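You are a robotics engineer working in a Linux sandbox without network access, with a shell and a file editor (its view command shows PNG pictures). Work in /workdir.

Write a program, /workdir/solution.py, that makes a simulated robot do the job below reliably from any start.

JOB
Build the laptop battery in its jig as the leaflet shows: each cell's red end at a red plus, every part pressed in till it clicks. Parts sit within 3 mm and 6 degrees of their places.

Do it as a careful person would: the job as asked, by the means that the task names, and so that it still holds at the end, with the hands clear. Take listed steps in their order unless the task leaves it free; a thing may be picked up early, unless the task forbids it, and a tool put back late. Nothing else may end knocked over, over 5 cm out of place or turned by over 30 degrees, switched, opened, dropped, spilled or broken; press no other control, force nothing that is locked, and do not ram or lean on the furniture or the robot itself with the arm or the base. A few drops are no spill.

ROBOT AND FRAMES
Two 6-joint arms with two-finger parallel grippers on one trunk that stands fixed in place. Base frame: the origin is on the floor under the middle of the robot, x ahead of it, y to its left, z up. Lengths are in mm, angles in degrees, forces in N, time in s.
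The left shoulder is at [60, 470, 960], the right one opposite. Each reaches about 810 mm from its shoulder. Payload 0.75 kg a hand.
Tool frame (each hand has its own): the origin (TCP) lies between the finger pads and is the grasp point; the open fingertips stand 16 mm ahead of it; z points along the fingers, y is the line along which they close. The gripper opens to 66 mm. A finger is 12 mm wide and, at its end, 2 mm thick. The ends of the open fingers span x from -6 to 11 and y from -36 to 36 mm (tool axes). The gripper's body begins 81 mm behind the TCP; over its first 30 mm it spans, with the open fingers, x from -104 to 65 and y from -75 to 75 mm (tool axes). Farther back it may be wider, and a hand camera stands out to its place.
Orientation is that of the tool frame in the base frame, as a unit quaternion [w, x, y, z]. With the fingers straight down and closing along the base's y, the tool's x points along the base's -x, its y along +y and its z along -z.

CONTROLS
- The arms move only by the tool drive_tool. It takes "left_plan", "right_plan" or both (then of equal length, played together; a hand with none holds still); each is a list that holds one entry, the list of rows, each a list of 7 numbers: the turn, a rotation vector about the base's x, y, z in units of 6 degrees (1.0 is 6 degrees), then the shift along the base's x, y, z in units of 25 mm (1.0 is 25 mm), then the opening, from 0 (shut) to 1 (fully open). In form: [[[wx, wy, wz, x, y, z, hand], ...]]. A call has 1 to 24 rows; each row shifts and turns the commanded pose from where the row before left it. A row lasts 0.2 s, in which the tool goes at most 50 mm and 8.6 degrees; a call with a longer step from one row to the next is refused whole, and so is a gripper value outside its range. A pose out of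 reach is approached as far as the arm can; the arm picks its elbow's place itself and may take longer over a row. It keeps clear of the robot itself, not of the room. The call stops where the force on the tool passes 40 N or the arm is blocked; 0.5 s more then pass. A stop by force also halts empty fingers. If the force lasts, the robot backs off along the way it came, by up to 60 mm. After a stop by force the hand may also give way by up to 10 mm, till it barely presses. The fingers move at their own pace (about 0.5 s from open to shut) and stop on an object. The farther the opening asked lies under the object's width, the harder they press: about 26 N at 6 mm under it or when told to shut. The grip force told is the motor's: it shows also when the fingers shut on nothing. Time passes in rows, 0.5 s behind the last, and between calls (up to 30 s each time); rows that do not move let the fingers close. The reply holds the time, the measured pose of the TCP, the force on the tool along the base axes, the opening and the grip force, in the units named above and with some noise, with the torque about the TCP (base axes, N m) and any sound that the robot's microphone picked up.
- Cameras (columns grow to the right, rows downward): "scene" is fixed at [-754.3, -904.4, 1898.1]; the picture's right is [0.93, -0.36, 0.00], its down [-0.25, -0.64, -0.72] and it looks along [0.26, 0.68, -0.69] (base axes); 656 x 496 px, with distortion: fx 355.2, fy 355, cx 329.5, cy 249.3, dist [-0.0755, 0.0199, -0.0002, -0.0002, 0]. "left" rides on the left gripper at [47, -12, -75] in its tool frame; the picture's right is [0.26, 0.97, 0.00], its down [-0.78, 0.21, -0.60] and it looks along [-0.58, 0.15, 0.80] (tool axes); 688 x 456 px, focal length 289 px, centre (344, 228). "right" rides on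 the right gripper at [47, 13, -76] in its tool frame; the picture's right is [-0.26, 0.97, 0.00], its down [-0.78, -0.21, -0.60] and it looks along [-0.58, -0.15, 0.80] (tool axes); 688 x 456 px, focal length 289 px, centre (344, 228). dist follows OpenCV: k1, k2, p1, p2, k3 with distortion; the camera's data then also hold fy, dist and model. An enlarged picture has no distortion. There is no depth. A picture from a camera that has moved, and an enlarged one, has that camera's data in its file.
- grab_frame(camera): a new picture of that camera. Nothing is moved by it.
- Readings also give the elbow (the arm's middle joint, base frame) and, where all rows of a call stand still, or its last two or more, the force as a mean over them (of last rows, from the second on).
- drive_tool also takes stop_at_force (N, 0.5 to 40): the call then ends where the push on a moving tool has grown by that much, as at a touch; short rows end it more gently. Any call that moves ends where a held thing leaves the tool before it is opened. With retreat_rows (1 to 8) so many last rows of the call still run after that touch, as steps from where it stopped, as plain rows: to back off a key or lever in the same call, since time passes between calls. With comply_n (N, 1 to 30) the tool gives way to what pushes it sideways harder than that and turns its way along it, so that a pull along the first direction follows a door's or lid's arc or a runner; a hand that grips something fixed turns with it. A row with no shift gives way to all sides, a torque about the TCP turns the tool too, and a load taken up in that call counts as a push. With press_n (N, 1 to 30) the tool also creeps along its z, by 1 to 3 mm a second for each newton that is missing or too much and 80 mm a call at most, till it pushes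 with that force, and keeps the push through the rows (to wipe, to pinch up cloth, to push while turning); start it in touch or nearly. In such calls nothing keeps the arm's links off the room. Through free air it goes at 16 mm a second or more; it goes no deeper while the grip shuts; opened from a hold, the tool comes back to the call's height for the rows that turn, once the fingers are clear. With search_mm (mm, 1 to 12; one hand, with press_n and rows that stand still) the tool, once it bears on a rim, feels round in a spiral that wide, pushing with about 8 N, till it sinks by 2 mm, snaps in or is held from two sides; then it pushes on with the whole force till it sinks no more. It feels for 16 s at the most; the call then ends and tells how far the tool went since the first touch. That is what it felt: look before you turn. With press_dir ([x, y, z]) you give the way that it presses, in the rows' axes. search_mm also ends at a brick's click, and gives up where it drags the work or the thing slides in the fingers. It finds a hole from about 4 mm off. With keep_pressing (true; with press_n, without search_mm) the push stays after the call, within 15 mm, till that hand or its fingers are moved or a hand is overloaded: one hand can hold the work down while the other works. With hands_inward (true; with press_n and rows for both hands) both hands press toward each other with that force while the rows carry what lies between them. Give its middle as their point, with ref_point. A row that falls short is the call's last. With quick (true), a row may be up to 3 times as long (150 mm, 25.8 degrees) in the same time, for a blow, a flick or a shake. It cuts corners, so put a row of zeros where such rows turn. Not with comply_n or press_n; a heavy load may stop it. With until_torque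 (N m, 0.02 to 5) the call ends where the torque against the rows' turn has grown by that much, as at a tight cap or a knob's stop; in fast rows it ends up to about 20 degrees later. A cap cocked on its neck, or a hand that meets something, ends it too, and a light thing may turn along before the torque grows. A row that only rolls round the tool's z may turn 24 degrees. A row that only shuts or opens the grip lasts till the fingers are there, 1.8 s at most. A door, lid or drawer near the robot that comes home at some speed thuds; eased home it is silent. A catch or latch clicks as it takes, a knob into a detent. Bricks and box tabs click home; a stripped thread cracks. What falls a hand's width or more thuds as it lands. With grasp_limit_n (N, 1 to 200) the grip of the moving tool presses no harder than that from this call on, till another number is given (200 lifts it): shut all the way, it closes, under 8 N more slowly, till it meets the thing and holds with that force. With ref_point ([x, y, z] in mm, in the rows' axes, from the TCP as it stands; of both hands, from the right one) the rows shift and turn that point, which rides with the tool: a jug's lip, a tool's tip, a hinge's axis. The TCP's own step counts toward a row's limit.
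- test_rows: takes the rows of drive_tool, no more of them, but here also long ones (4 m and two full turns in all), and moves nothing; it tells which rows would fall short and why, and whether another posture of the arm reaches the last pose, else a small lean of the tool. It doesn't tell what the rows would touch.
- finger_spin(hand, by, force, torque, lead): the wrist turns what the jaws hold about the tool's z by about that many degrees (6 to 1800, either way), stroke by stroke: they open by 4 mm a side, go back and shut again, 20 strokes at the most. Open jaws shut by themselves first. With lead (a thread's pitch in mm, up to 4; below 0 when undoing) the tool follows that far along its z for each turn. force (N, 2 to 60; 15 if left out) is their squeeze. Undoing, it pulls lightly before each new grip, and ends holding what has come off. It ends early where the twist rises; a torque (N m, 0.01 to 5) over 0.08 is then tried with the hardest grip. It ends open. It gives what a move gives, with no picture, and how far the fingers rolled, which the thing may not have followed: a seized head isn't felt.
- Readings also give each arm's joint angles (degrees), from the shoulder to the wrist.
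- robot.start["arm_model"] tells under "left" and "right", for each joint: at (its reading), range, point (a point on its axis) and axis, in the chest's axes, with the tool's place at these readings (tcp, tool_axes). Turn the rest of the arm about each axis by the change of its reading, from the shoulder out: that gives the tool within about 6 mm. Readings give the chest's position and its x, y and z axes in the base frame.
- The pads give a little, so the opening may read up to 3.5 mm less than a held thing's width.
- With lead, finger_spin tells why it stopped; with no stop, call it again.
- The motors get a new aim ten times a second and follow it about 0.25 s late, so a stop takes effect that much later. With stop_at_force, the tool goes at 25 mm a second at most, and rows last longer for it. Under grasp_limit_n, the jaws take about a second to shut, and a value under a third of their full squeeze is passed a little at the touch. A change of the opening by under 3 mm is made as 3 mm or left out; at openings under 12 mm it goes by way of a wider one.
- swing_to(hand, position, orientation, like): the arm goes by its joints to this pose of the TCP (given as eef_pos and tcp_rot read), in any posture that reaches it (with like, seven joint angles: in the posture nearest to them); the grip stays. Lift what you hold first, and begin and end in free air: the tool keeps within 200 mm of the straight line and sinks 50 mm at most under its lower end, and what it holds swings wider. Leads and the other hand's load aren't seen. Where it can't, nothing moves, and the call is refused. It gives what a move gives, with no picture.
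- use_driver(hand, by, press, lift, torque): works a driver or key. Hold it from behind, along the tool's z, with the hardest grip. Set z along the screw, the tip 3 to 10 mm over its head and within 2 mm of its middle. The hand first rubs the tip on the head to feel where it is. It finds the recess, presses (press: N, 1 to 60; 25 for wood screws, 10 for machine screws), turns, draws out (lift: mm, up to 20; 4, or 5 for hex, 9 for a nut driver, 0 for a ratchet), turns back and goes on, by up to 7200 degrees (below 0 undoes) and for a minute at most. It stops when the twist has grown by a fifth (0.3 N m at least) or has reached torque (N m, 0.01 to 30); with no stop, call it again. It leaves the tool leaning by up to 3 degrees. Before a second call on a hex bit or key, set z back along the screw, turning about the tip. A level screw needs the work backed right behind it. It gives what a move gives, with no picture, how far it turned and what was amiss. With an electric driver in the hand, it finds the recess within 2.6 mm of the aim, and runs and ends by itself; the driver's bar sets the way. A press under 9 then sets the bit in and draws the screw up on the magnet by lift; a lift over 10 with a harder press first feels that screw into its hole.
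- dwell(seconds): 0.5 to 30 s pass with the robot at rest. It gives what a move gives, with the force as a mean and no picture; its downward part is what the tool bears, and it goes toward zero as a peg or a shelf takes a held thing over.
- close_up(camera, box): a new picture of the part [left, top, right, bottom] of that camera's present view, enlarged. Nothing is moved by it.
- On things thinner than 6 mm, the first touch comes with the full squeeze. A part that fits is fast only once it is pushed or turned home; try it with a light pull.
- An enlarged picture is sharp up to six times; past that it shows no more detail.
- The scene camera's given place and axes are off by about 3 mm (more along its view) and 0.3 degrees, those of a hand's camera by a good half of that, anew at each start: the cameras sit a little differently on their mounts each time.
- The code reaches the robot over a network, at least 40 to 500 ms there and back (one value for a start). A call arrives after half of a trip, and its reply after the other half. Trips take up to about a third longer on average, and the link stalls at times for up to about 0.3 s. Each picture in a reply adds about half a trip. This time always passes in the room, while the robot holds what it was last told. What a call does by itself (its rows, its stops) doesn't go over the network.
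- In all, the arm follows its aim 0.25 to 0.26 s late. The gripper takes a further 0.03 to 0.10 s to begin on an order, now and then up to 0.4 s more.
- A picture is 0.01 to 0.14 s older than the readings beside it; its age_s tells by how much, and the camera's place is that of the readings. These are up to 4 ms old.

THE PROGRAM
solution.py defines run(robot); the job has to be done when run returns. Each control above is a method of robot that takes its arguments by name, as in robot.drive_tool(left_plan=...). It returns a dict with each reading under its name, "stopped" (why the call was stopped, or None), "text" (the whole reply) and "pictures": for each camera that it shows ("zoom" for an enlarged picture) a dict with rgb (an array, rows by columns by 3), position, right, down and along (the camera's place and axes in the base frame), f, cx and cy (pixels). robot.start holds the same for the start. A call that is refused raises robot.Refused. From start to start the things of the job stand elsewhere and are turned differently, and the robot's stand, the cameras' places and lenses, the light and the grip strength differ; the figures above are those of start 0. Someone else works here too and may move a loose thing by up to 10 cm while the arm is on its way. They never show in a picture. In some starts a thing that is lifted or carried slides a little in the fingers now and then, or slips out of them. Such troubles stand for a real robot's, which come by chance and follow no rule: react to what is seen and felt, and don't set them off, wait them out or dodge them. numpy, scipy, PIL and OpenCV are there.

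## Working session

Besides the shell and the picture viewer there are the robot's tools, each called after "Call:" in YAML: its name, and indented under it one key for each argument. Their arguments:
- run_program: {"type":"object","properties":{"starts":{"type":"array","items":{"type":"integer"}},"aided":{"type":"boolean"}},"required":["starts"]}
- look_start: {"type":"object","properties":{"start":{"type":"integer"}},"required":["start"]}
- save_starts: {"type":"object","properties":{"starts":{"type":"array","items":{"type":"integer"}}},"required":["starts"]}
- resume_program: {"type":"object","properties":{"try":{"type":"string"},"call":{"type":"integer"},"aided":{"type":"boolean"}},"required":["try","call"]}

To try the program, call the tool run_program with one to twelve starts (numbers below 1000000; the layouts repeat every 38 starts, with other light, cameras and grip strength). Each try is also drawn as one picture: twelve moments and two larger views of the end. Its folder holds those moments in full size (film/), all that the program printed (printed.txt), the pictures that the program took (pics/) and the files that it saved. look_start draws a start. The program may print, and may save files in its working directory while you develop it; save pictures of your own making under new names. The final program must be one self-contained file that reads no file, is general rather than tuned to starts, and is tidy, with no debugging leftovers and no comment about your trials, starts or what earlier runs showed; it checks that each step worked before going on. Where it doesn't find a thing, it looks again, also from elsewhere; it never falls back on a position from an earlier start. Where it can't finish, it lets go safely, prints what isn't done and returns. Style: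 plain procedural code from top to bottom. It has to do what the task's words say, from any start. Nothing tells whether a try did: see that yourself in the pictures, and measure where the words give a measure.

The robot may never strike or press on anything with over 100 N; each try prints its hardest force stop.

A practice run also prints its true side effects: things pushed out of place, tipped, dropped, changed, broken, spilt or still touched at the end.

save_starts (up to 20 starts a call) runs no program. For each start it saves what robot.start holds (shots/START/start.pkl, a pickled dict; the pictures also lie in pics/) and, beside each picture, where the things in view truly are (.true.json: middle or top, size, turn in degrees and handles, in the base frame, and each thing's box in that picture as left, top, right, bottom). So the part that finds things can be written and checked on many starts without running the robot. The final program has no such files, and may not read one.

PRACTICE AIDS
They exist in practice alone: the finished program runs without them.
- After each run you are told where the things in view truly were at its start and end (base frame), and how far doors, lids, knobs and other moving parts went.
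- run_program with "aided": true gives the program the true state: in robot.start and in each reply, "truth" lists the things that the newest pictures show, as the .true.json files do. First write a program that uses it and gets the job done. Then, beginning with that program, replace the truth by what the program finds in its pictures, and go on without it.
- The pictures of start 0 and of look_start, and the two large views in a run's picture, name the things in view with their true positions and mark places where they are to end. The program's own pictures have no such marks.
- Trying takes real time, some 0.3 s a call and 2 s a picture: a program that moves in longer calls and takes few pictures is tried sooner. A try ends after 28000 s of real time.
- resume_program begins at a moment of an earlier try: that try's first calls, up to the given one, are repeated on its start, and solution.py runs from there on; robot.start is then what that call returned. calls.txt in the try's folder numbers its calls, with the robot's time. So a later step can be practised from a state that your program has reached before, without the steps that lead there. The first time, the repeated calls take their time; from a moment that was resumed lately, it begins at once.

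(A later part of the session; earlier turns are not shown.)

```bash
cd /workdir && cat src/c_models.py src/b_arm.py; cat xc.py; cat /tmp/ld.py
```

```text
# ---------------------------------------------------------------- the jig, the parts and the hand

def shell_solids():
    solids = [box((-28, 28), (-117, 117), (-1, 3), False), box((28, 31), (-15.9, 15.9), (0, 8)),
              prism([(28, 0), (25, 0), (25, 11), (26, 12), (28, 12)], 1, -104.8, 104.8),
              prism([(46, 0), (42.8, 0), (42.8, 8), (44, 9), (46, 9)], 1, -15.9, 15.9)]
    a, b = 6.0, 1.7
    plus = np.array([(a, b), (b, b), (b, a), (-b, a), (-b, b), (-a, b),
                     (-a, -b), (-b, -b), (-b, -a), (b, -a), (b, -b), (a, -b)])
    for x, y, _ in PLUSES:
        solids += [decal(plus + (x, y), 2, 3), decal(rectangle((x - b, x + b), (y + 44 - a, y + 44 + a)), 2, 3)]
    for y in ((-104.8, -37.9), (-33.1, 33.1), (37.9, 104.8)):
        solids.append(prism([(-28, 0), (-25, 0), (-25, 11), (-26, 12), (-28, 12)], 1, *y))
        solids += [prism([(x, 3), (x + 3, 3), (x + 3, 11), (x + 2, 12), (x + 1, 12), (x, 11)], 1, *y) for x in (-6, 16)]
    for s in (-1, 1):
        solids += [box((-28, 28), (s * 104.8, s * 117), (0, 12)), box((19, 25), (s * 60.4, s * 64), (3, 11)),
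                   prism([(s * 19, 0), (s * 15.9, 0), (s * 15.9, 8), (s * 17, 9), (s * 19, 9)], 0, 28, 46),
                   prism(circle(2.7, 16, (0, s * 111)), 2, 12, 17)]
    return solids


def fixture_solids():
    """The board with the jig's corner blocks, the cells' cradles and the holders."""
    solids = [box((-105, 194.5), (-319.7, 319.7), (-8, 0))]
    for s in (-1, 1):
        solids += [box((-56, -24), (y + s * 2.4, y + s * 10.4), (0, 5.5)) for y in (-175, -225)]
        solids.append(box((45 + s * 2.9, 45 + s * 10.9), (-267, -183), (0, 5.5)))
        for t in (-1, 1):
            solids += [box((t * 10, t * 37), (s * 118.5, s * 127), (0, 8)),
                       box((t * 29.6, t * 37), (s * 95, s * 118.5), (0, 8))]
            solids += [box((x + s * 7.1, x + s * 11.9), (y + t * 20, y + t * 28), (0, 2.8))
                       for x in (-50, 0, 50) for y in (180, 270)]
    return solids


def finger_solids(width):
    """The two fingers in the tool's frame, with only those edges that stand out against the background."""
    solids = []
    for s in (-1, 1):
        tip = ring(rectangle((-1.5, 8.6), (width / 2, width / 2 + 1)), 2, TIP)
        root = ring(rectangle((-24.1, 22), (width / 2 + 6, width / 2 + 28.2)), 2, -49.5)
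        wedge = loft(tip * (1, s, 1), root * (1, s, 1))
        wedge["edges"] = wedge["edges"][[0, 1, 2, 8, 10]]
        y = s * (width / 2 + 6), s * (width / 2 + 24)
        solids += [wedge, prism(circle(10.5, 10, (18.3, -52.5)), 1, *y, False), box((-26, 26), y, (-81, -49.5), False)]
    return solids


PLUSES = np.array([(x, y - 22, 3) for x in (-15.5, 6.5) for y in (-71, 0, 71)])
SHELL, FIXTURES = shell_solids(), fixture_solids()
OUTLINE = [box((-28, 28), (-117, 117), (-1, 12), False), box((28, 46), (-19, 19), (-1, 9), False)]
TABLE = [box((-700, 700), (-900, 900), (-60, -8), False)]
BODY = [box((-28, 28), (-75, 75), (-120, -81), False), box((28, 66), (-28, 28), (-110, -69), False),
        box((-106, -28), (-40, 40), (-160, -88), False), box((-42, 42), (-42, 42), (-240, -120), False)]
STAND = [box((-250, 145), (-640, 640), (790, 885), False), box((0, 135), (400, 540), (880, 1010), False),
         box((0, 135), (-540, -400), (880, 1010), False)]
EASEL = [box((282, 520), (-220, 220), (-8, 45), False),
         prism([(270, 45), (405, 257), (520, 257), (520, 45)], 1, -330, 330, False)]

GREEN, RED, ORANGE, BLUE, LIGHT, DARK, GROUND, OTHER, HOLDER, COVERED = range(10)
BOARD_COLOUR = np.array([0.815, 1, 1.1])


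def dots(colour, xs, ys, zs, normal):
    """Points of one colour on a face, each with the face's normal."""
    return [(x, y, z, *normal, colour) for x in xs for y in ys for z in zs]


def halo(x, y, z):
    """Points just outside a box of these half sizes, where the ground should show."""
    along = np.linspace(-0.8, 0.8, 4) * y
    return [dot for s in (-1, 1) for dot in (dots(GROUND, [s * (x + 6)], along, [0], (s, 0, 0))
                                             + dots(GROUND, [0], along, [s * (z + 6)], (0, 0, s))
                                             + dots(GROUND, [-x / 2, x / 2], [s * (y + 7)], [0], (0, s, 0)))]


def part_kinds():
    """Each part in its own frame, long along y: its shape, its colours, and the print that tells its way round.

    A grip is: closing axis, middle and half sizes of what is pinched, places along y, depths of the fingertips.
    "same" lists the turns that leave a part as it is. "rim" is the height over its seat at which it is free of
    the shell and all that is in it, "drop" the greatest height from which it should be let go, and "proud" the
    height at which it rests until it is pressed. A part that fits closely lengthwise goes in with one end lower
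    than the other by "tuck"."""
    round_, half_turn = circle(9, 24), euler("Z", [[0], [180]])
    cell = {"solids": [prism(round_, 1, -32.3, -22.4), prism(round_, 1, -22.4, 32.3)], "half": (9, 32.5, 9),
            "paint": [dot for x, z in round_[::2] for colour, ys in ((RED, (-30, -25)), (GREEN, (-19, -4, 12, 29)))
                      for dot in dots(colour, [x], ys, [z], (x / 9, 0, z / 9))],
            "key": GREEN, "rolls": (0,), "same": euler("Y", np.arange(0, 360, 15)[:, None]),
            "rim": 18, "drop": 7, "tuck": 8,
            "grips": [(0, (0, 0, 0), (9, 30, 2.5), (-20, -13, -6, 0, 6, 13, 20), (-2, -0.5, 1, 2.5, 4))]}
    plate = {"solids": [prism([(-2, -9), (2, -9), (2, 5.5), (1.2, 9.2), (-1.2, 9.2), (-2, 5.5)], 1, -20.1, 20.1)],
             "half": (2, 22, 9), "paint": dots(ORANGE, [0], range(-18, 19, 6), [9], UP), "key": ORANGE,
             "rolls": (0, 90), "same": half_turn, "rim": 18, "drop": 4,
             "grips": [(0, (0, 0, -1), (2, 20, 8), (-10, -5, 0, 5, 10), (-8, -6, -4, -2.5, 0, 3)),
                       (1, (0, 0, 0), (2, 21, 9), (0,), (-2, -0.5, 1)),
                       (2, (0, 0, 0), (2, 20, 9), (-10, 0, 10), (-2, -0.5, 1))]}
    controller = {"solids": [box((-0.8, 0.8), (-60, 60), (-9, 9))]
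                  + [box((-2.2, 2.2), (y - 6, y + 6), (-7, 7)) for y in (-32, 0, 32)], "half": (2.5, 60, 9),
                  "paint": [], "key": BLUE, "rolls": (90, 0), "same": half_turn, "rim": 9, "drop": 4, "tuck": 12,
                  "print": ((-0.8, 44.3, 2), (0, 3.2, 0), (0, 0, 3.2), (-1, 0, 0)), "flip": frame(euler("X", 180)),
                  "grips": [(2, (0, 0, 0), (1.5, 60, 9), range(-48, 49, 12), (-2.2, -1.2, -0.2, 0.8, 1.6, 2.2, 4))]
                  + [(0, (0, y, 0), (2.5, 6, 7), (-3, 0, 3), (-6, -4.5, -3, -1.5, 1, 4)) for y in (-32, 0, 32)]}
    connector = {"solids": [box((-5.4, 5.4), (-15.4, 15.4), (-8.4, 8.4))], "half": (5.5, 15.5, 8.5), "paint": [],
                 "key": LIGHT, "rolls": (90, 0), "same": half_turn, "rim": 18, "drop": 2,
                 "print": ((0, 0, 8.5), (0, 11, 0), (3, 0, 0), UP), "flip": frame(euler("Y", 180)),
                 "grips": [(axis, (0, 0, 0), (5.5, 15.5, 8.5), (0,) if axis == 1 else (-9, 0, 9), np.arange(-6, 5, 1.5))
                           for axis in range(3)]}
    lid = {"solids": [box((-27.9, 27.9), (-116.9, 116.9), (-6.5, 6.5)), decal(rectangle((-22, 22), (-75, 75)), 2, 6.5)],
           "half": (28, 117, 6.5), "key": DARK, "rolls": (0, 180),
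           "paint": dots(DARK, (-22, 0, 22), (-110, -83, 83, 110), [6.5], UP)
           + dots(LIGHT, (-18, 18), (-68, -40, -15, 10), [6.5], UP) + dots(LIGHT, [0], (-15, 71), [6.5], UP)
           + dots(DARK, (-22, 22), range(-110, 111, 22), [-6.5], -UP),
           "print": ((-15.5, 45, 6.5), (0, 22, 0), (2.5, 0, 0), UP), "flip": frame(euler("Z", 180)),
           "rim": 10, "drop": 3, "proud": 2,
           "grips": [(0, (0, 0, 0), (28, 117, 6.5), range(-60, 61, 15), (-1, 1, 3, 4.5))]}
    for s in (-1, 1):
        plate["solids"] += [box((-2, 2), (s * 20.1, s * 22), (-9, -0.8)),
                            decal(rectangle((-16.2, 16.2), (-7, 5.2)), 0, s * 2, s)]
        plate["paint"] += (dots(ORANGE, [s * 2], range(-18, 19, 6), [7.2], (s, 0, 0))
                           + dots(ORANGE, [s * 2], (-19, 19), (-3, 2), (s, 0, 0)))
        controller["paint"] += (dots(BLUE, [0], range(-50, 51, 20), [s * 9], (0, 0, s))
                                + dots(BLUE, [s * 0.8], (-56, -46, -21, -11, 11, 21, 46, 56), (-6, 6), (s, 0, 0))
                                + dots(DARK, [s * 2.2], (-35, -29, -3, 3, 29, 35), (-3, 3), (s, 0, 0)))
        connector["paint"] += (dots(LIGHT, [s * 5.5], (-12, -4, 4, 12), (-5.5, 0, 5.5), (s, 0, 0))
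                               + dots(LIGHT, (-2.5, 2.5), (-13.8, -7, 0, 7, 13.8), [s * 8.5], (0, 0, s)))
    kinds = {"cell": cell, "plate": plate, "controller": controller, "connector": connector, "lid": lid}
    for kind in kinds.values():
        kind["paint"] = np.array(kind["paint"] + halo(*kind["half"]), float)
        kind["half"] = np.array(kind["half"], float)
        kind["same"] = frame(kind.get("same", [np.eye(3)]))
    return kinds


KINDS = part_kinds()
STEPS = ([("controller", frame(p=(21.4, 0, 12))), ("connector", frame(p=(36.7, 0, 11.5)))]
         + [("plate", frame(euler("Z", 90), (-4.5, y, 12))) for y in (-35.5, 35.5)]
         + [("cell", frame(p=(x, y, 12))) for x in (6.5, -15.5) for y in (-71, 0, 71)]
         + [("lid", frame(p=(0, 0, 18.5)))])
COUNTS = {"lid": 1, "cell": 6, "plate": 2, "controller": 1, "connector": 1}      # the plainest to see first


# ---------------------------------------------------------------- arms
# All work is done in the jig's frame: origin on the board under the middle of the shell, x toward the
# connector's pocket, z up. Each arm learns from its pictures where its readings put it in that frame.

GIVE = np.array([0.3, 0.16, 0.15, 0.55, 0.55, 0.55])      # degrees a joint yields for each N m
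STICK = np.array([0.31, 0.8, 0.42, 0.13, 0.08, 0.3])      # degrees a joint stays behind its aim
RUN_UP = np.array([0.3, 0.3, 0.5, 0.6, 0.5, 0.8])         # degrees a joint needs to get going
WEIGHT = np.array([6.3, 3.8, 1.0])                        # N m of upper arm, forearm and hand when level
JOINT_ERROR = np.array([1.5, 0.8, 1.0, 2.8, 1.8, 3.2])    # degrees a joint may truly be off its reading
DRIFT = doubt(0.1, 0.3)                                   # what those errors leave unexplained
WIDEST = 66.0
TIP = 15.9                                                # how far the fingertips stand ahead of the TCP
TIPS = np.array([3.5, 0, TIP])                            # their middle in the tool's frame


def new_arm(start, hand):
    model = start["arm_model"][hand]
    points = np.array(model["point"] + [model["tcp"]])[[1, 3, 5, 7]] + start["chest position"]
    spans = np.diff(points, axis=0)
    lengths = np.linalg.norm(spans, axis=1)
    mirror = model["axis"][0][2]
    heading = np.radians(model["at"][0] * mirror)
    slant = np.degrees(np.arctan2(spans[0] @ (np.cos(heading), np.sin(heading), 0), spans[0, 2]))
    limits = np.delete(np.array(model["range"]), 2, axis=0)
    low, high = limits[:, 0] + 8, limits[:, 1] - 8
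    low[2:5], high[1], high[3] = (26, -135, 14), limits[1, 1] - 2.5, 135
    errors = np.zeros((18, 18))
    errors[:6, :6] = doubt((0.6, 0.6, 8), (60, 60, 6))
    errors[6:12, 6:12], errors[12:, 12:] = np.diag(JOINT_ERROR ** 2), DRIFT
    arm = {"hand": hand, "shoulder": points[0], "lengths": lengths, "bend": slant - model["at"][1],
           "signs": np.array([mirror, 1, 1, mirror, 1, mirror]), "low": low, "high": high,
           "play": np.zeros(6), "opening": WIDEST, "base": frame(p=(-420, 0, -748)),
           "errors": np.zeros(18), "doubt": errors, "gains": np.ones(3), "holds": None, "clicks": 0}
    take_readings(arm, start)
    arm["seen_at"] = arm["q"]
    return arm


def link_axes(arm, q):
    """The directions of upper arm, forearm and tool, and the tool's rotation, for joint angles in degrees."""
    upper = euler("ZY", np.stack([q[..., 0], q[..., 1] + arm["bend"]], -1))
    fore = euler("ZY", np.stack([q[..., 0], q[..., 1] + q[..., 2]], -1))
    tool = fore @ euler("ZYZ", q[..., 3:])
    return np.stack([upper[..., 2], fore[..., 2], tool[..., 2]], -2), tool


def forward(arm, q):
    axes, R = link_axes(arm, q)
    return frame(R, arm["shoulder"] + arm["lengths"] @ axes)


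def backward(arm, T):
    """The joint angles for tool poses; a pose that is too far away gives a straight elbow."""
    upper, fore, tool = arm["lengths"]
    x, y, z = np.moveaxis(T[..., :3, 3] - tool * T[..., :3, 2] - arm["shoulder"], -1, 0)
    fold = np.arccos(np.clip((x * x + y * y + z * z - upper ** 2 - fore ** 2) / (2 * upper * fore), -1, 1))
    slant = np.arctan2(np.hypot(x, y), z) - np.arctan2(fore * np.sin(fold), upper + fore * np.cos(fold))
    heading = np.arctan2(y, x)
    W = np.swapaxes(euler("ZY", np.degrees(np.stack([heading, slant + fold], -1))), -1, -2) @ T[..., :3, :3]
    q = np.stack([heading, slant, fold, np.arctan2(W[..., 1, 2], W[..., 0, 2]),
                  np.arccos(np.clip(W[..., 2, 2], -1, 1)), np.arctan2(W[..., 2, 1], -W[..., 2, 0])], -1)
    return np.degrees(q) + np.array([0, -1, 1, 0, 0, 0]) * arm["bend"]


def jacobian(arm, q):
    """Turn (rad) and shift (mm) of the tool along the base's axes for a degree of each joint."""
    T, moves = forward(arm, q), forward(arm, q + 0.01 * np.eye(6))
    return np.c_[turn_of(moves[:, :3, :3] @ T[:3, :3].T), moves[:, :3, 3] - T[:3, 3]].T / 0.01


def sag(arm, q):
    """How far each joint hangs from its aim under the arm's weight."""
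    energy = link_axes(arm, q + np.vstack([np.zeros(6), 0.01 * np.eye(6)]))[0][..., 2] @ WEIGHT
    return -GIVE * np.degrees(energy[1:] - energy[0]) / 0.01


def take_readings(arm, reply):
    """Note the opening and the joint angles, sharpened by the more finely given pose of the tool."""
    hand = arm["hand"]
    q = np.delete(np.array(reply[hand + "_joint angles"]), 2) * arm["signs"]
    read = frame(Rotation.from_quat(np.roll(reply[hand + "_tcp_rot"], -1)).as_matrix(), reply[hand + "_eef_pos"])
    T = forward(arm, q)
    miss = np.r_[turn_of(read[:3, :3] @ T[:3, :3].T), read[:3, 3] - T[:3, 3]]
    weights = np.r_[[1200] * 3, [12] * 3]
    J = jacobian(arm, q) * weights[:, None]
    arm["q"] = q + np.linalg.solve(J.T @ J + 600 * np.eye(6), J.T @ (miss * weights))
    arm["width"], arm["grip"] = reply[hand + "_width"], reply[hand + "_grip_force"]
    arm["force"] = np.array(reply.get(hand + "_mean force", reply[hand + "_contact_force"]))


def base_pose(arm):
    return pose_of(arm["errors"][:6]) @ arm["base"]


def tool_pose(arm, q=None, errors=None):
    """Where the tool truly is in the jig's frame."""
    q = arm["q"] if q is None else q
    e = arm["errors"] if errors is None else errors
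    return pose_of(e[..., :6]) @ arm["base"] @ forward(arm, q + e[..., 6:12]) @ pose_of(e[..., 12:])


def joints_for(arm, T):
    """The readings at which the tool truly stands at T."""
    e = arm["errors"]
    return backward(arm, inv(base_pose(arm)) @ T @ inv(pose_of(e[12:]))) - e[6:12]


def reach_to(arm, point):
    return np.linalg.norm((apply(base_pose(arm), arm["shoulder"]) - point)[:2])


def strain(arm, q):
    """How awkward postures are: nothing well within the joints' ranges, infinite outside them."""
    room = np.minimum(q - arm["low"], arm["high"] - q)
    return np.where((room > 0).all(-1), (np.clip(1 - room / (22, 12, 22, 22, 22, 22), 0, 1) ** 2).sum(-1), np.inf)


def carry(arm):
    if arm["holds"]:
        arm["holds"]["T"] = tool_pose(arm) @ arm["grasp"]


def listen(arm, reply):
    """Count the clicks that were heard."""
    arm["clicks"] += len(re.findall(r"snap|click", " ".join(re.findall(r"heard.*", reply["text"]))))


def clicks_heard(arms):
    return sum(arm["clicks"] for arm in arms)


def take_replies(arm, replies):
    """Note the readings and the sounds. Tells why the move was stopped, if it was."""
    for each in (arm["other"], arm):
        take_readings(each, replies[-1])
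        carry(each)
    for reply in replies:
        listen(arm, reply)
    trace("replies", arm, replies)
    return replies[-1]["stopped"]


def drive(robot, arm, aims, **options):
    """Lead the motors' aims through these joint angles and wait for the arm to come to rest."""
    poses = forward(arm, np.array(aims))
    steps = np.c_[np.degrees(turn_of(poses[1:, :3, :3] @ np.swapaxes(poses[:-1, :3, :3], 1, 2))),
                  np.diff(poses[:, :3, 3], axis=0)]
    rows = []
    for step in steps:
        pieces = 1 + int(max(np.linalg.norm(step[:3]) / 8.4, np.linalg.norm(step[3:]) / 48))
        rows += [step / pieces / (6, 6, 6, 25, 25, 25)] * pieces
    rows = [[*map(float, row), arm["opening"] / WIDEST] for row in rows + [np.zeros(6)] * 3]
    replies = []
    while rows and not (replies and replies[-1]["stopped"]):
        replies.append(robot.drive_tool(**{arm["hand"] + "_plan": [rows[:24]]}, **options))
        rows = rows[24:]
    return take_replies(arm, replies)


def follow(robot, arm, path, **options):
    """Take the joints along a path, aiming ahead of them by their sag and their friction."""
    before, play = arm["q"], arm["play"]
    aims = [before - sag(arm, before) + play]
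    for q, step in zip(path, np.diff([before, *path], axis=0)):
        play = np.clip(play + STICK * step / 0.05, -STICK, STICK)
        aims.append(q - sag(arm, q) + play)
    stopped = drive(robot, arm, aims, **options)
    slack = np.clip(aims[-1] + sag(arm, arm["q"]) - arm["q"], -STICK, STICK)
    dragged = (np.abs(arm["q"] - before) > 0.06) & (np.abs(play) > 0.99 * STICK)
    arm["play"] = np.where(dragged, play, slack)
    if stopped:
        arm["play"] = sag(arm, arm["q"])
    return stopped


def line(arm, start, goal, mm=30.0):
    """The joint path that takes the tool straight from one pose to another, so many mm a row."""
    far, turned = gap(start, goal)
    rows = 1 + int(max(far / mm, turned * 4 / mm))
    return joints_for(arm, between(start, goal, np.arange(1, rows + 1) / rows))


def move(robot, arm, goal, mm=20.0, **options):
    return follow(robot, arm, line(arm, tool_pose(arm), goal, mm), **options)


def swing(robot, arm, q, play):
    """Set the motors' aims outright, which is finer than rows are, to lie beyond the joint angles q by play."""
    before, aim = arm["q"] - sag(arm, arm["q"]) + arm["play"], q - sag(arm, q) + play
    T = forward(arm, aim)
    try:
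        reply = robot.swing_to(hand=arm["hand"], position=T[:3, 3].tolist(),
                               orientation=np.roll(Rotation.from_matrix(T[:3, :3]).as_quat(), 1).tolist(),
                               like=np.insert(aim * arm["signs"], 2, 0).tolist())
        stopped = take_replies(arm, [reply])
    except robot.Refused:
        trace("refused", arm, aim)
        stopped = drive(robot, arm, [before, aim])
    arm["play"] = sag(arm, arm["q"]) + (0 if stopped else aim - arm["q"])
    return stopped


def rest(robot, arm):
    """Let the joints creep to a standstill."""
    take_replies(arm, [robot.dwell(seconds=0.5)])


def settle(robot, arm, goal, onward, within, size=20.0):
    """Rehearse the last stretch until the tool stops at goal, heading for onward. Tells the play to go on with."""
    q, way = joints_for(arm, goal), onward[:3, 3] - goal[:3, 3]
    step, way = (joints_for(arm, onward) - q) * 9 / np.linalg.norm(way), unit(way)
    sides, trim = np.where(step < 0, -1, 1), np.zeros(6)
    via = q - sides * np.maximum(np.abs(step), RUN_UP)
    for gain in (0.8, 0.5, 0.4, 0.3):
        swing(robot, arm, via, trim - sides * STICK)
        swing(robot, arm, q, trim + sides * STICK)
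        rest(robot, arm)
        miss = numbers_of(inv(frame(p=goal[:3, 3])) @ tool_pose(arm) @ frame(goal[:3, :3].T))
        trace("settle", miss)
        if np.linalg.norm(np.r_[miss[:3] * size, miss[3:] - 0.6 * (miss[3:] @ way) * way]) < within:
            break
        trim = trim + gain * np.clip(q - arm["q"], -0.8, 0.8)
    return trim + sides * STICK


def pushing(arm, q, force):
    """The play beyond the joint angles q at which the fingertips push straight down with this force."""
    down = -force * UP
    wrench = np.r_[np.cross(forward(arm, q)[:3, :3] @ TIPS, down), down]
    return GIVE * np.degrees(jacobian(arm, q).T @ wrench) / 1000


def set_fingers(robot, arm, opening):
    arm["opening"] = float(np.clip(opening, 0, WIDEST))
    rows = [[0, 0, 0, 0, 0, 0, arm["opening"] / WIDEST]] * 4
    return take_replies(arm, [robot.drive_tool(**{arm["hand"] + "_plan": [rows]})])


import pickle,time
R_=[None]
def say(*a): print(*a,file=open('trace.txt','a'))
def deg(T): return numbers_of(T)*np.r_[[57.3]*3,1,1,1]
def fs(f): return 'share %.2f seen %d sur %.1f'%(f['share'],f['seen'],f['surprise'])+(' paint %.2f/%.2f'%(f['paint'],f['shown']) if 'paint' in f else '')
def tip(arm): return apply(tool_pose(arm),TIPS)
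def desc(l):
    G=l['grasp']; return '%s w%.0f tip%s a%s'%(l['arm']['hand'][0],l['width'],np.round(apply(G,TIPS)).astype(int).tolist(),np.round(G[:3,2],1).tolist())+(' @%s'%np.round(l['meeting'][:3,3]).astype(int).tolist() if 'meeting' in l else '')
def trace(tag,*a):
    robot=R_[0]; n=robot.n
    if tag in('look','jig') and a[2]:
        arm,view,found=a; bad=not(found["seen"] > 40 and found["share"] > 0.5 and found["surprise"] < 45)
        say(n,'      ',tag,arm['hand'][0],np.round(arm['q']),fs(found),deg(found['T']),'BADLOOK' if bad else '')
        if bad: keep('badlook',arm,view)
    elif tag=='replies':
        for r in a[1]:
            h=[l for l in r['text'].split('\n') if l.startswith('heard')]
            if h or r['stopped']: say(n,'  !!',h,r['stopped'],a[0]['hand'],tip(a[0]),a[0]['force'])
    elif tag=='refused': say(n,'       refused',a[1])
    elif tag=='mount': say(n,'       mount',a[0]['hand'],fs(a[1]),deg(a[1]['T']))
    elif tag=='travel':
        if a[1][0]>0: say(n,'   TRAVEL lack %.1f room %.1f'%a[1][:2],a[2],a[0]['hand'])
    elif tag=='settle': say(n,'       settle',a[0]*np.r_[[57.3]*3,1,1,1])
    elif tag=='plan': say(n,'PLAN',a[0]['kind'],a[0]['T'][:3,3],'%.1f'%a[1][0],' | '.join(map(desc,a[1][1])))
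    elif tag=='held':
        arm,view,f,start=a; k=arm['holds']['kind']; g=inv(tool_pose(arm))@f['T']
        say(n,'   held',start,fs(f),'w',arm['width'],'d',deg(g@inv(arm['first_grasp']))[:3],g[:3,3]-arm['first_grasp'][:3,3],'at',f['T'][:3,3],true(k,f['T'][:3,3])); keep('held',arm,view,kind=k,P=f['T'])
    elif tag=='pick':
        arm,view,f,p=a; say(n,'   pick',fs(f),f['T'][:3,3],true(p['kind'],f['T'][:3,3])); keep('pick',arm,view,kind=p['kind'],P=f['T'])
    elif tag=='offer':
        arm,view,f,p=a; say(n,'   offer',fs(f),deg(inv(p['T'])@f['T']),f['T'][:3,3],true(p['kind'],f['T'][:3,3])); keep('offer',arm,view,kind=p['kind'],P=f['T'])
    elif tag=='shell': say(n,'       shell',fs(a[0]),deg(a[0]['T']))
    elif tag=='push': say(n,'     push',a[1],'tip',tip(a[0]),'F',a[0]['force'])
    elif tag=='touch': say(n,'     touch',a[1],'tip',tip(a[0]),'F',a[0]['force'])
    elif tag=='lower':
        arm,T,seat=a; rel=lambda P:deg(frame(p=-seat[:3,3])@P@frame(seat[:3,:3].T))
        say(n,'     lower want',rel(T@arm['grasp'])[[0,4,5]],'is',rel(arm['holds']['T']),'F',arm['force'])
    elif tag=='spot':
        if a[2]: say(n,'       spot',a[0],a[1],fs(a[2]),a[2]['T'][:3,3])
    elif tag=='grain': pass
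    elif tag=='gone': say(n,'   GONE',a[0]['kind'],a[0]['T'][:3,3],a[1])
    elif tag=='search': say(n,'   search',a[1] and a[1]['T'][:3,3],'left',a[2],missing(a[0]['parts'])); keep('search',a[0],a[1])
    elif tag=='seen':
        arm,view,f,p=a; say(n,'   seen',p['kind'],fs(f),deg(f['T']),true(p['kind'],f['T'][:3,3])); keep('seen',arm,view,kind=p['kind'],P=f['T'])
    elif tag=='=========': say(n,tag,*a,'cpu %.0f'%time.process_time(),'t',robot.t)
    else: say(n,tag,*a)
def keep(tag,arm,v,**more):
    if v and v.get('kept',{}).get('logged')!=tag:
        v['kept']['logged']=tag
        pickle.dump((tag,R_[0].n,arm['hand'],{**{k:v[k] for k in('f','c','T','covers','q')},'gains':arm['gains'],'png':cv2.imencode('.png',v['rgb'])[1],**more}),open('log.pkl','ab'))
NAME={'cell':'battery cell','plate':'contact plate','controller':'controller board','connector':'battery connector','lid':'battery lid'}
class Spy:
    def __init__(s,r):
        s.r=r; s.start=r.start; s.Refused=r.Refused; s.n=0; s.t=0; s.truth=r.start.get('truth',[]); R_[0]=s
        sh=[t['centre'] for t in s.truth if t['name']=='battery shell']; s.O=np.array(sh[0])-[9,0,10] if sh else None
        for h in('left','right'):
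            if h not in s.start['pictures']: s.start['pictures'][h]=r.grab_frame(camera=h)['pictures'][h]
        np.set_printoptions(suppress=True,precision=2,linewidth=200)
    def __getattr__(s,k):
        def f(**kw):
            s.n+=1; r=getattr(s.r,k)(**kw); s.t=r.get('time_s',s.t)
            if r.get('truth'): s.truth=r['truth']
            return r
        return f
def true(kind,P):
    robot=R_[0]; c=[t for t in robot.truth if t['name']==NAME[kind]]
    if not c or robot.O is None: return ''
    t=min(c,key=lambda t:np.linalg.norm(np.array(t['centre'])-robot.O-P)); return 'true %s %s/%s'%((np.array(t['centre'])-robot.O).astype(int).tolist(),t['yaw'],t.get('tilt'))
run_=run
def run(robot):
    import os; say({k:v for k,v in os.environ.items() if 'THREADS' in k},cv2.getNumThreads())
    run_(Spy(robot))
import pickle,glob,sys,cv2,numpy as np
src=''.join(open(f).read() for f in sorted(glob.glob('/workdir/src/*.py')))
def trace(*a): pass
exec(src,globals())
np.set_printoptions(suppress=True,precision=2,linewidth=200)
def load(run,tags,kind=None):
    f=open('/workdir/runs/%s/log.pkl'%run,'rb')
    while True:
        try: tag,n,hand,d=pickle.load(f)
        except EOFError: return
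        if tag in tags and (kind is None or d.get('kind')==kind):
            rgb=cv2.imdecode(d['png'],1)
            v=view_of({'rgb':rgb,'f':d['f'],'cx':d['c'][0],'cy':d['c'][1]},d['T'],d['covers'],d['gains'])
            yield n,v,d.get('P')
```

```bash
cd /workdir && cat src/f_find.py
```

```text
# ---------------------------------------------------------------- finding the parts

def on_board(X, margin=0):
    return (np.abs(X[..., 0] - 45) < 150 + margin) & (np.abs(X[..., 1]) < 320 + margin)


def ground_level(X):
    return np.where(on_board(X), 0.0, -8.0)


def colours(view):
    """Each pixel's kind of colour, with what the hands and the jig account for marked as covered.

    The sheen on a cell has the colour of the mat, so it counts as green only where the board hides the mat."""
    if "colours" not in view["kept"]:
        h, w = view["tone"].shape[:2]
        X = on_level(view, np.stack(np.meshgrid(np.arange(1.5, w, 4), np.arange(1.5, h, 4)), -1), 0).reshape(-1, 3)
        near = np.abs(X[:, :2]).max(1) < 330

        def pixels(mask):
            return cv2.resize(mask.astype(np.uint8).reshape(-(-h // 4), -1), (w, h)) > 0

        def shade(solids, where, grow=1.0):
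            mask = np.zeros(len(X), bool)
            mask[where] = hidden(X[where], view["T"][:3, 3], solids, grow)
            return pixels(mask)

        r, g, b = np.moveaxis(view["tone"] ** 2 - 4, 2, 0)
        r, b = r / g, b / g
        green = (b < 0.92) & (r < np.where(pixels(on_board(X, -8)), 0.88, 0.67))
        grey = (np.abs(r - 1.03) < 0.12) & (b > 0.78) & (b < 1.08)
        orange = np.where(g > 210, (r > 0.94) & (b < 0.79), (r > 1.05) & (b < 0.74))
        kinds = np.select([green, (r > 1.5) & (b > 0.68), orange, (r + b > 2.12) & (b > 1.12) & (b > r),
                           grey & (g > 135), grey, r < 0.91], range(7), OTHER)
        kinds[(kinds == DARK) & shade(OUTLINE, near) | (kinds == LIGHT) & shade(FIXTURES[1:], near)] = COVERED
        kinds[(kinds == OTHER) & shade(FIXTURES[1:], near, 4.0)] = HOLDER
        kinds[shade(view["covers"], slice(None))] = COVERED
        view["kept"]["colours"] = np.pad(kinds.astype(np.uint8), 1, constant_values=COVERED)
    return view["kept"]["colours"]


def paint_match(kind, views, T):
    """For poses T of a part: how well the pictures show its colours (-1 to 1), and what share of them is in view."""
    paint = KINDS[kind]["paint"]
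    wanted = paint[:, 6].astype(int)
    marks = np.eye(COVERED + 1) * 2 - 1
    marks[:, OTHER:] = marks[:LIGHT, LIGHT] = marks[LIGHT, DARK] = marks[DARK, RED] = marks[GROUND, :GROUND] = 0
    marks[GROUND, KINDS[kind]["key"]] = -1
    X, normals = apply(T, paint[:, :3]), paint[:, 3:6] @ np.swapaxes(T[..., :3, :3], -1, -2)
    total, count, facing_any, shown_any = 0, 3, False, False
    for view in views:
        picture = colours(view)
        uv = np.round(project(view, X) + 1).clip(0, np.array(picture.shape[::-1]) - 1).astype(int)
        seen = picture[uv[..., 1], uv[..., 0]]
        slant = (normals * unit(view["T"][:3, 3] - X)).sum(-1)
        weight = np.where(wanted == GROUND, 0.6 * (np.abs(slant) < 0.55), np.clip(2 * slant - 0.4, 0, 1))
        total = total + (weight * marks[wanted, seen]).sum(-1)
        count = count + (weight * np.where(seen >= HOLDER, 0.15, 1)).sum(-1)
        facing_any, shown_any = facing_any | (weight > 0.5), shown_any | (weight > 0.3) & (seen != COVERED)
    return total / count, (shown_any & facing_any).sum(-1) / np.maximum(facing_any.sum(-1), 1)


def rest_poses(kind, roll, places, floor=-8.0):
    """Poses of a part that lies rolled this way at places (x, y, heading): flat, or tipped over the board's edge."""
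    size = np.abs(euler("Y", roll)) @ KINDS[kind]["half"] * (0.01 if kind == "cell" else 1, 1, 1)
    feet = np.array([(x, y, 0) for x in (-1, 0, 1) for y in np.linspace(-1, 1, 7)]) * size
    steps = np.linspace(-1, 1, 9)
    slopes = np.array([(x, y, 0) for x in steps for y in steps]) * np.minimum(8 / size, 0.6)
    heading = euler("Z", places[:, 2:])
    ground = np.maximum(ground_level(apply(frame(heading, places), feet)), floor)
    heights = (ground[:, None] - slopes @ feet.T).max(2) + 0.2 * np.abs(slopes).sum(1)
    tilt = turn(np.arctan(np.cross(slopes[heights.argmin(1)], UP)))
    return frame(heading @ tilt @ euler("Y", roll), np.c_[places[:, :2], heights.min(1) + size[2]])


def rough_pose(kind, views, spot, roll, floor):
    """The pose near a spot, lying rolled this way, at which a part's colours match the pictures best."""
    rng, half = np.random.default_rng(0), KINDS[kind]["half"]
    size, best = np.array([max(half[0], half[2]) + 4, half[1], 0]), np.array([(*spot[:2], 0)])
    for share, tries in ((0.6, 1500), (0.25, 500), (0.12, 500), (0.06, 500), (0.04, 500)):
        places = best[rng.integers(len(best), size=tries)]
        places[:, 2] += rng.normal(size=tries) * 500 * share ** 1.5 + 180 * (rng.random(tries) < 0.2)
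        steps = rng.normal(size=(tries, 3)) * size * (share, 1, 1)
        steps[:, 1] *= np.where(rng.random(tries) < 0.4, 0.6, share)
        places = np.vstack([best, places + (euler("Z", places[:, 2:]) @ steps[..., None])[..., 0]])
        T = rest_poses(kind, roll, places, floor)
        score = paint_match(kind, views, T)[0] - (np.linalg.norm(places[:, :2] - spot[:2], axis=1) > half[1] + 20)
        order = np.argsort(-score)
        best = places[order[:12]]
    return score[order[0]], T[order[0]]


def fit_part(kind, views, T, cov, beside=(), tries=600):
    """Fit a part's edges to the pictures and judge the result by its edges and its colours."""
    around = FIXTURES + SHELL + placed(beside)
    near = [s for s in around
            if np.abs(s["corners"].mean(0) - T[:3, 3]).max() < np.ptp(s["corners"], axis=0).max() + 140]
    if kind == "cell":
        cov = cov * np.outer(*[(1, 0.01, 1, 1, 1, 1)] * 2)
    found = fit(KINDS[kind]["solids"], [{**v, "covers": v["covers"] + near} for v in views], T, cov, tries)
    found["paint"], found["shown"] = paint_match(kind, views, found["T"])
    enough = 0.72 if kind == "connector" else 0.55
    found["good"] = found["paint"] > 0.4 and found["share"] > enough and found["seen"] > 20
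    return found


def merit(found):
    return found["share"] + found["paint"] / 2


def identify(kind, views, spot, beside):
    """The best fit of a part of this kind near a spot, however it lies there, on the table or on something."""
    raised = clearance(np.array([(*spot[:2], 4)]), OUTLINE + placed(beside))[0] < 4
    guesses = [rough_pose(kind, views, spot, roll, floor)
               for roll in KINDS[kind]["rolls"] for floor in ((3, 12, 20) if raised else (-8,))]
    guesses.sort(key=lambda guess: -guess[0])
    fits = []
    for score, T in guesses[:3]:
        if score > max(0.25, guesses[0][0] - 0.25):
            found = fit_part(kind, views, T, doubt((4, 9, 4), 2.5), beside)
            fits.append(fit_part(kind, views, found["T"], doubt((4, 9, 4), 2.5), beside))
    return max(fits, key=merit, default=None)


def print_evidence(kind, views, T, beside):
    """Above zero if the views show print where it belongs on a part that lies at T, below zero if it is blank there.

    What lies close to the outline of another thing is left out, as that outline would pass for print."""
    middle, long, short, normal = (np.array(a, float) for a in KINDS[kind]["print"])
    u, v = (a.ravel() for a in np.meshgrid(*(np.linspace(-1, 1, int(4 * np.linalg.norm(a))) for a in (long, short))))
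    shading = np.stack([np.ones_like(u), u, v, u * u, u * v, v * v], -1)
    around, evidence = FIXTURES[1:] + SHELL + placed(beside), 0.0
    for pose, view in itertools.product(T @ KINDS[kind]["same"], views):
        X, eye = apply(pose, middle + np.outer(u, long) + np.outer(v, short)), view["T"][:3, 3]
        sight = eye - X.mean(0)
        if unit(sight) @ pose[:3, :3] @ normal < 0.33 or np.linalg.norm(sight) > 320:
            continue
        free = visible(view, X) & ~hidden(X, eye, around + view["covers"], 1.6)
        if free.mean() > 0.6:
            uv = project(view, X[None, free]).astype(np.float32)
            tone = cv2.remap(view["tone"][..., 0], uv, None, cv2.INTER_LINEAR).ravel()
            smooth = shading[free] @ np.linalg.lstsq(shading[free], tone, rcond=None)[0]
            evidence += np.clip(np.log(np.abs(tone - smooth).mean() / tone.mean() / 0.013 + 1e-6), -1, 2)
    return evidence


def way_round(part, views, beside):
    """Above zero if the print on a part bears out its pose, below zero if the part lies the other way round."""
    kind = KINDS[part["kind"]]
    if "print" not in kind:
        return np.inf
    return np.subtract(*(print_evidence(part["kind"], views, T, beside) for T in (part["T"], part["T"] @ kind["flip"])))


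def in_zone(arm, kind, X):
    """Which points lie over that part of the table on which a part is sought. A cell may have rolled past the easel."""
    x, y, _ = np.moveaxis(apply(inv(base_pose(arm)), X), -1, 0)
    aside = np.abs(X[..., 1])
    return (x > 230) & (x < np.where((kind == "cell") & (aside > 220), 790, 690)) & (np.abs(y) < 620) & (aside < 540)


def well_seen(view, X):
    sight = X - view["T"][:3, 3]
    far = np.linalg.norm(sight, axis=1)
    return (far < 480) & (-sight[:, 2] > 0.5 * far)


def spots_of(arm, kind, view):
    """Places on the table where a picture shows a patch of a part's main colour, the largest first."""
    half = np.sort(KINDS[kind]["half"])
    mask = cv2.morphologyEx((colours(view) == KINDS[kind]["key"]).astype(np.uint8), cv2.MORPH_OPEN, np.ones((2, 2)))
    _, _, stats, centres = cv2.connectedComponentsWithStats(mask)
    X = on_level(view, centres[1:] - 1, 6)
    area = stats[1:, 4] * ((X - view["T"][:3, 3]) @ view["T"][:3, 2] / view["f"]) ** 2 / (4 * half[1] * half[2])
    ok = (area > 0.05) & (area < 3.5) & well_seen(view, X) & in_zone(arm, kind, X)
    return X[ok][np.argsort(-area[ok])]


def missing(parts):
    return [kind for kind, count in COUNTS.items() if sum(part["kind"] == kind for part in parts) < count]


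def forget(parts, part):
    parts[:] = [each for each in parts if each is not part]


def note_parts(arm, views, false=(), thorough=False):
    """Bring the list of parts up to date with the last of these views. Tells the places that deserve a closer look.

    A part is not listed again at a place where one in false was, and a plainer kind displaces a less plain one. The
    shell's gleam has the connector's colour, so only a thorough search looks for that in the shell."""
    parts, view, hints = arm["parts"], views[-1], []
    for part in lying(arm):
        paint, shown = paint_match(part["kind"], [view], part["T"])
        if not part["seated"] and paint < 0 and shown > 0.8 and well_seen(view, part["T"][None, :3, 3])[0]:
            trace("gone", part, paint)
            forget(parts, part)
    for kind in missing(parts):
        half, plainer = KINDS[kind]["half"], list(COUNTS)[:list(COUNTS).index(kind) + 1]
        spots = spots_of(arm, kind, view)
        if kind == "connector" and not thorough:
            spots = spots[clearance(spots, OUTLINE) > 8]
        for spot in spots[:8]:
            known = placed([part for part in parts if part["seated"] or part["kind"] in plainer]
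                           + [part for part in false if part["kind"] == kind])
            if kind not in missing(parts) or clearance(spot[None], known)[0] < 3:
                continue
            earlier = [v for v in views[:-1] if visible(v, spot[None] + UP * 4)[0] and well_seen(v, spot[None])[0]]
            found = identify(kind, earlier[-2:] + [view], spot, parts)
            trace("spot", kind, spot, found)
            if not found or found["paint"] < 0.3 or found["share"] < 0.4 and found["seen"] > 20:
                continue
            if not in_zone(arm, kind, found["T"][:3, 3]) or np.linalg.norm(found["T"][:3, 3] - spot) > half[1] + 25:
                continue
            core = apply(found["T"], np.outer(np.linspace(-0.9, 0.9, 15), (0, half[1], 0)))
            free = clearance(core, FIXTURES[1:] + known).min() > 0.4 * half.min()
            if found["good"] and found["shown"] > 0.8 and free:
                new = {"kind": kind, "T": found["T"], "cov": None, "proof": 0.0, "pushed": False, "seated": False}
                for part in lying(arm):
                    if not part["seated"] and clearance(np.r_[part["T"][:2, 3], found["T"][2, 3]], placed([new])) < 0:
                        forget(parts, part)
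                parts.append(new)
            else:
                hints.append((kind, found["T"][:3, 3]))
    return hints


def loose(parts, kind):
    return [part for part in parts if part["kind"] == kind and not part["seated"]]


def others(arm, part):
    return [each for each in arm["parts"] if each is not part]


def misfit(part, seat):
    """How far the ends or the top of a part lie from where they would be in this seat."""
    kind = KINDS[part["kind"]]
    marks = kind["half"] * np.array([(0, -1, 0), (0, 1, 0), (0, 0, 1)])
    return np.linalg.norm(apply(part["T"] @ kind["same"], marks) - apply(seat, marks), axis=2).max(1).min()


def search(robot, arms, kind, near, false):
    """Look over the table, outward from a place, for the missing parts; once more and closer for one of this kind."""
    arm, parts = arms[0], arms[0]["parts"]
    grid = np.array([(x, y, 5) for x in range(-220, 331, 55) for y in range(-495, 496, 55)], float)
    square = np.array([(x, y, 0) for x in (-1, 1) for y in (-1, 1)])
    for far in (270, 190):
        targets, hints, followed, views, last = grid[in_zone(arm, kind, grid)], [], [], [], near
        while missing(parts) and (hints or len(targets)):
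            if hints:
                name, spot = hints.pop(0)
                if name not in missing(parts) or any(np.linalg.norm(spot - done) < 30 for done in followed):
                    continue
                followed.append(spot)
                size = KINDS[name]["half"][1]
                view = look_from_nearer(robot, arms, spot + square * 0.7 * size, np.add((150, 210), size), views[-1:])
            else:
                i = np.argmin(np.linalg.norm(targets - near, axis=1) + np.linalg.norm(targets - last, axis=1))
                last, group = targets[i], targets[np.linalg.norm(targets - targets[i], axis=1) < far / 3]
                targets = np.delete(targets, i, axis=0)
                view = look_from_nearer(robot, arms, group, (far, far + 60))
            trace("search", arm, view, len(targets))
            if view:
                views = views[-4:] + [view]
                hints += note_parts(arm, views, false, far < 200)
                shown = visible(view, (targets[:, None] + square * 30).reshape(-1, 3)).reshape(-1, 4).all(1)
                targets = targets[~(shown & well_seen(view, targets))]
        if loose(parts, kind):
            return
        false = ()


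def inspect(robot, arms, part, seat):
    """Look at a part closely from several sides to learn just how it lies. One that is not there leaves the list."""
    name, kind, arm = part["kind"], KINDS[part["kind"]], arms[0]
    views, beside, length = [], others(arm, part), kind["half"][1]
    part["cov"] = None
    while len(views) < (3 if part["cov"] is None else 5):
        face = part["T"][:3, :3] @ kind["print"][3] if "print" in kind else UP
        points = apply(part["T"], np.outer((-1, 0, 1), (0, length, 0)))
        view = look_from_nearer(robot, arms, points, np.add((135, 170, 230), 0.6 * length), views, face)
        if not view:
            break
        views.append(view)
        found = fit_part(name, views[-3:], part["T"], doubt(3, 2), beside)
        if not found["good"] or found["share"] < 0.78:
            anew = identify(name, views[-3:], part["T"][:3, 3], beside)
            found = anew if anew and merit(anew) > merit(found) else found
        trace("seen", arm, view, found, part)
        if not found["good"] or clearance(found["T"][:3, 3], placed(beside)) < 0:
            if found["paint"] < 0 and found["shown"] > 0.7:
                break
            continue
        part["T"], part["cov"] = found["T"], found["cov"]
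        part["proof"] = way_round(part, views, beside)
        trace("evidence", part["proof"])
        if part["proof"] < (-1.5 if misfit(part, seat) < 3 else 0):
            part["T"], part["proof"] = part["T"] @ kind["flip"], -part["proof"]
        if misfit(part, seat) < 3 or len(views) > 1 and part["proof"] > 1.5:
            break
    if part["cov"] is None:
        forget(arm["parts"], part)
    for count in range(len(views)):
        note_parts(arm, views[:count + 1])


def in_seat(robot, arms, part, seat, clicked):
    """Whether a close look shows a part in the seat it was laid in. After a click it need only not show it empty."""
    kind = KINDS[part["kind"]]
    if misfit(part, seat) > 4:
        return False
    points = apply(seat, np.outer((-1, 0, 1), (0, kind["half"][1], 0)))
    view = look_from_nearer(robot, arms, points, np.add((135, 170, 230), 0.6 * kind["half"][1]))
    if not view:
        return clicked
    found = fit_part(part["kind"], [view], part["T"], doubt(1, 0.8), others(arms[0], part))
    trace("seen", arms[0], view, found, part)
    if clicked:
        return found["paint"] > -0.1 or found["shown"] < 0.3
    if found["good"] and found["share"] > 0.75:
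        part["T"] = found["T"]
        return True
    return False


def find_part(robot, arms, kind, seat, near):
    """The loose part of this kind that lies nearest to a place, exactly known, or None if none can be found."""
    parts, false = arms[0]["parts"], []
    for _ in range(8):
        if kind in missing(parts):
            search(robot, arms, kind, near, false)
        part = min(loose(parts, kind), key=lambda part: np.linalg.norm(part["T"][:3, 3] - near), default=None)
        if part is None or part["cov"] is not None:
            return part
        inspect(robot, arms, part, seat)
        near = part["T"][:3, 3]
        if part["cov"] is None:
            false.append(part)
        elif any(part is each for each in parts):
            return part
    return None
```

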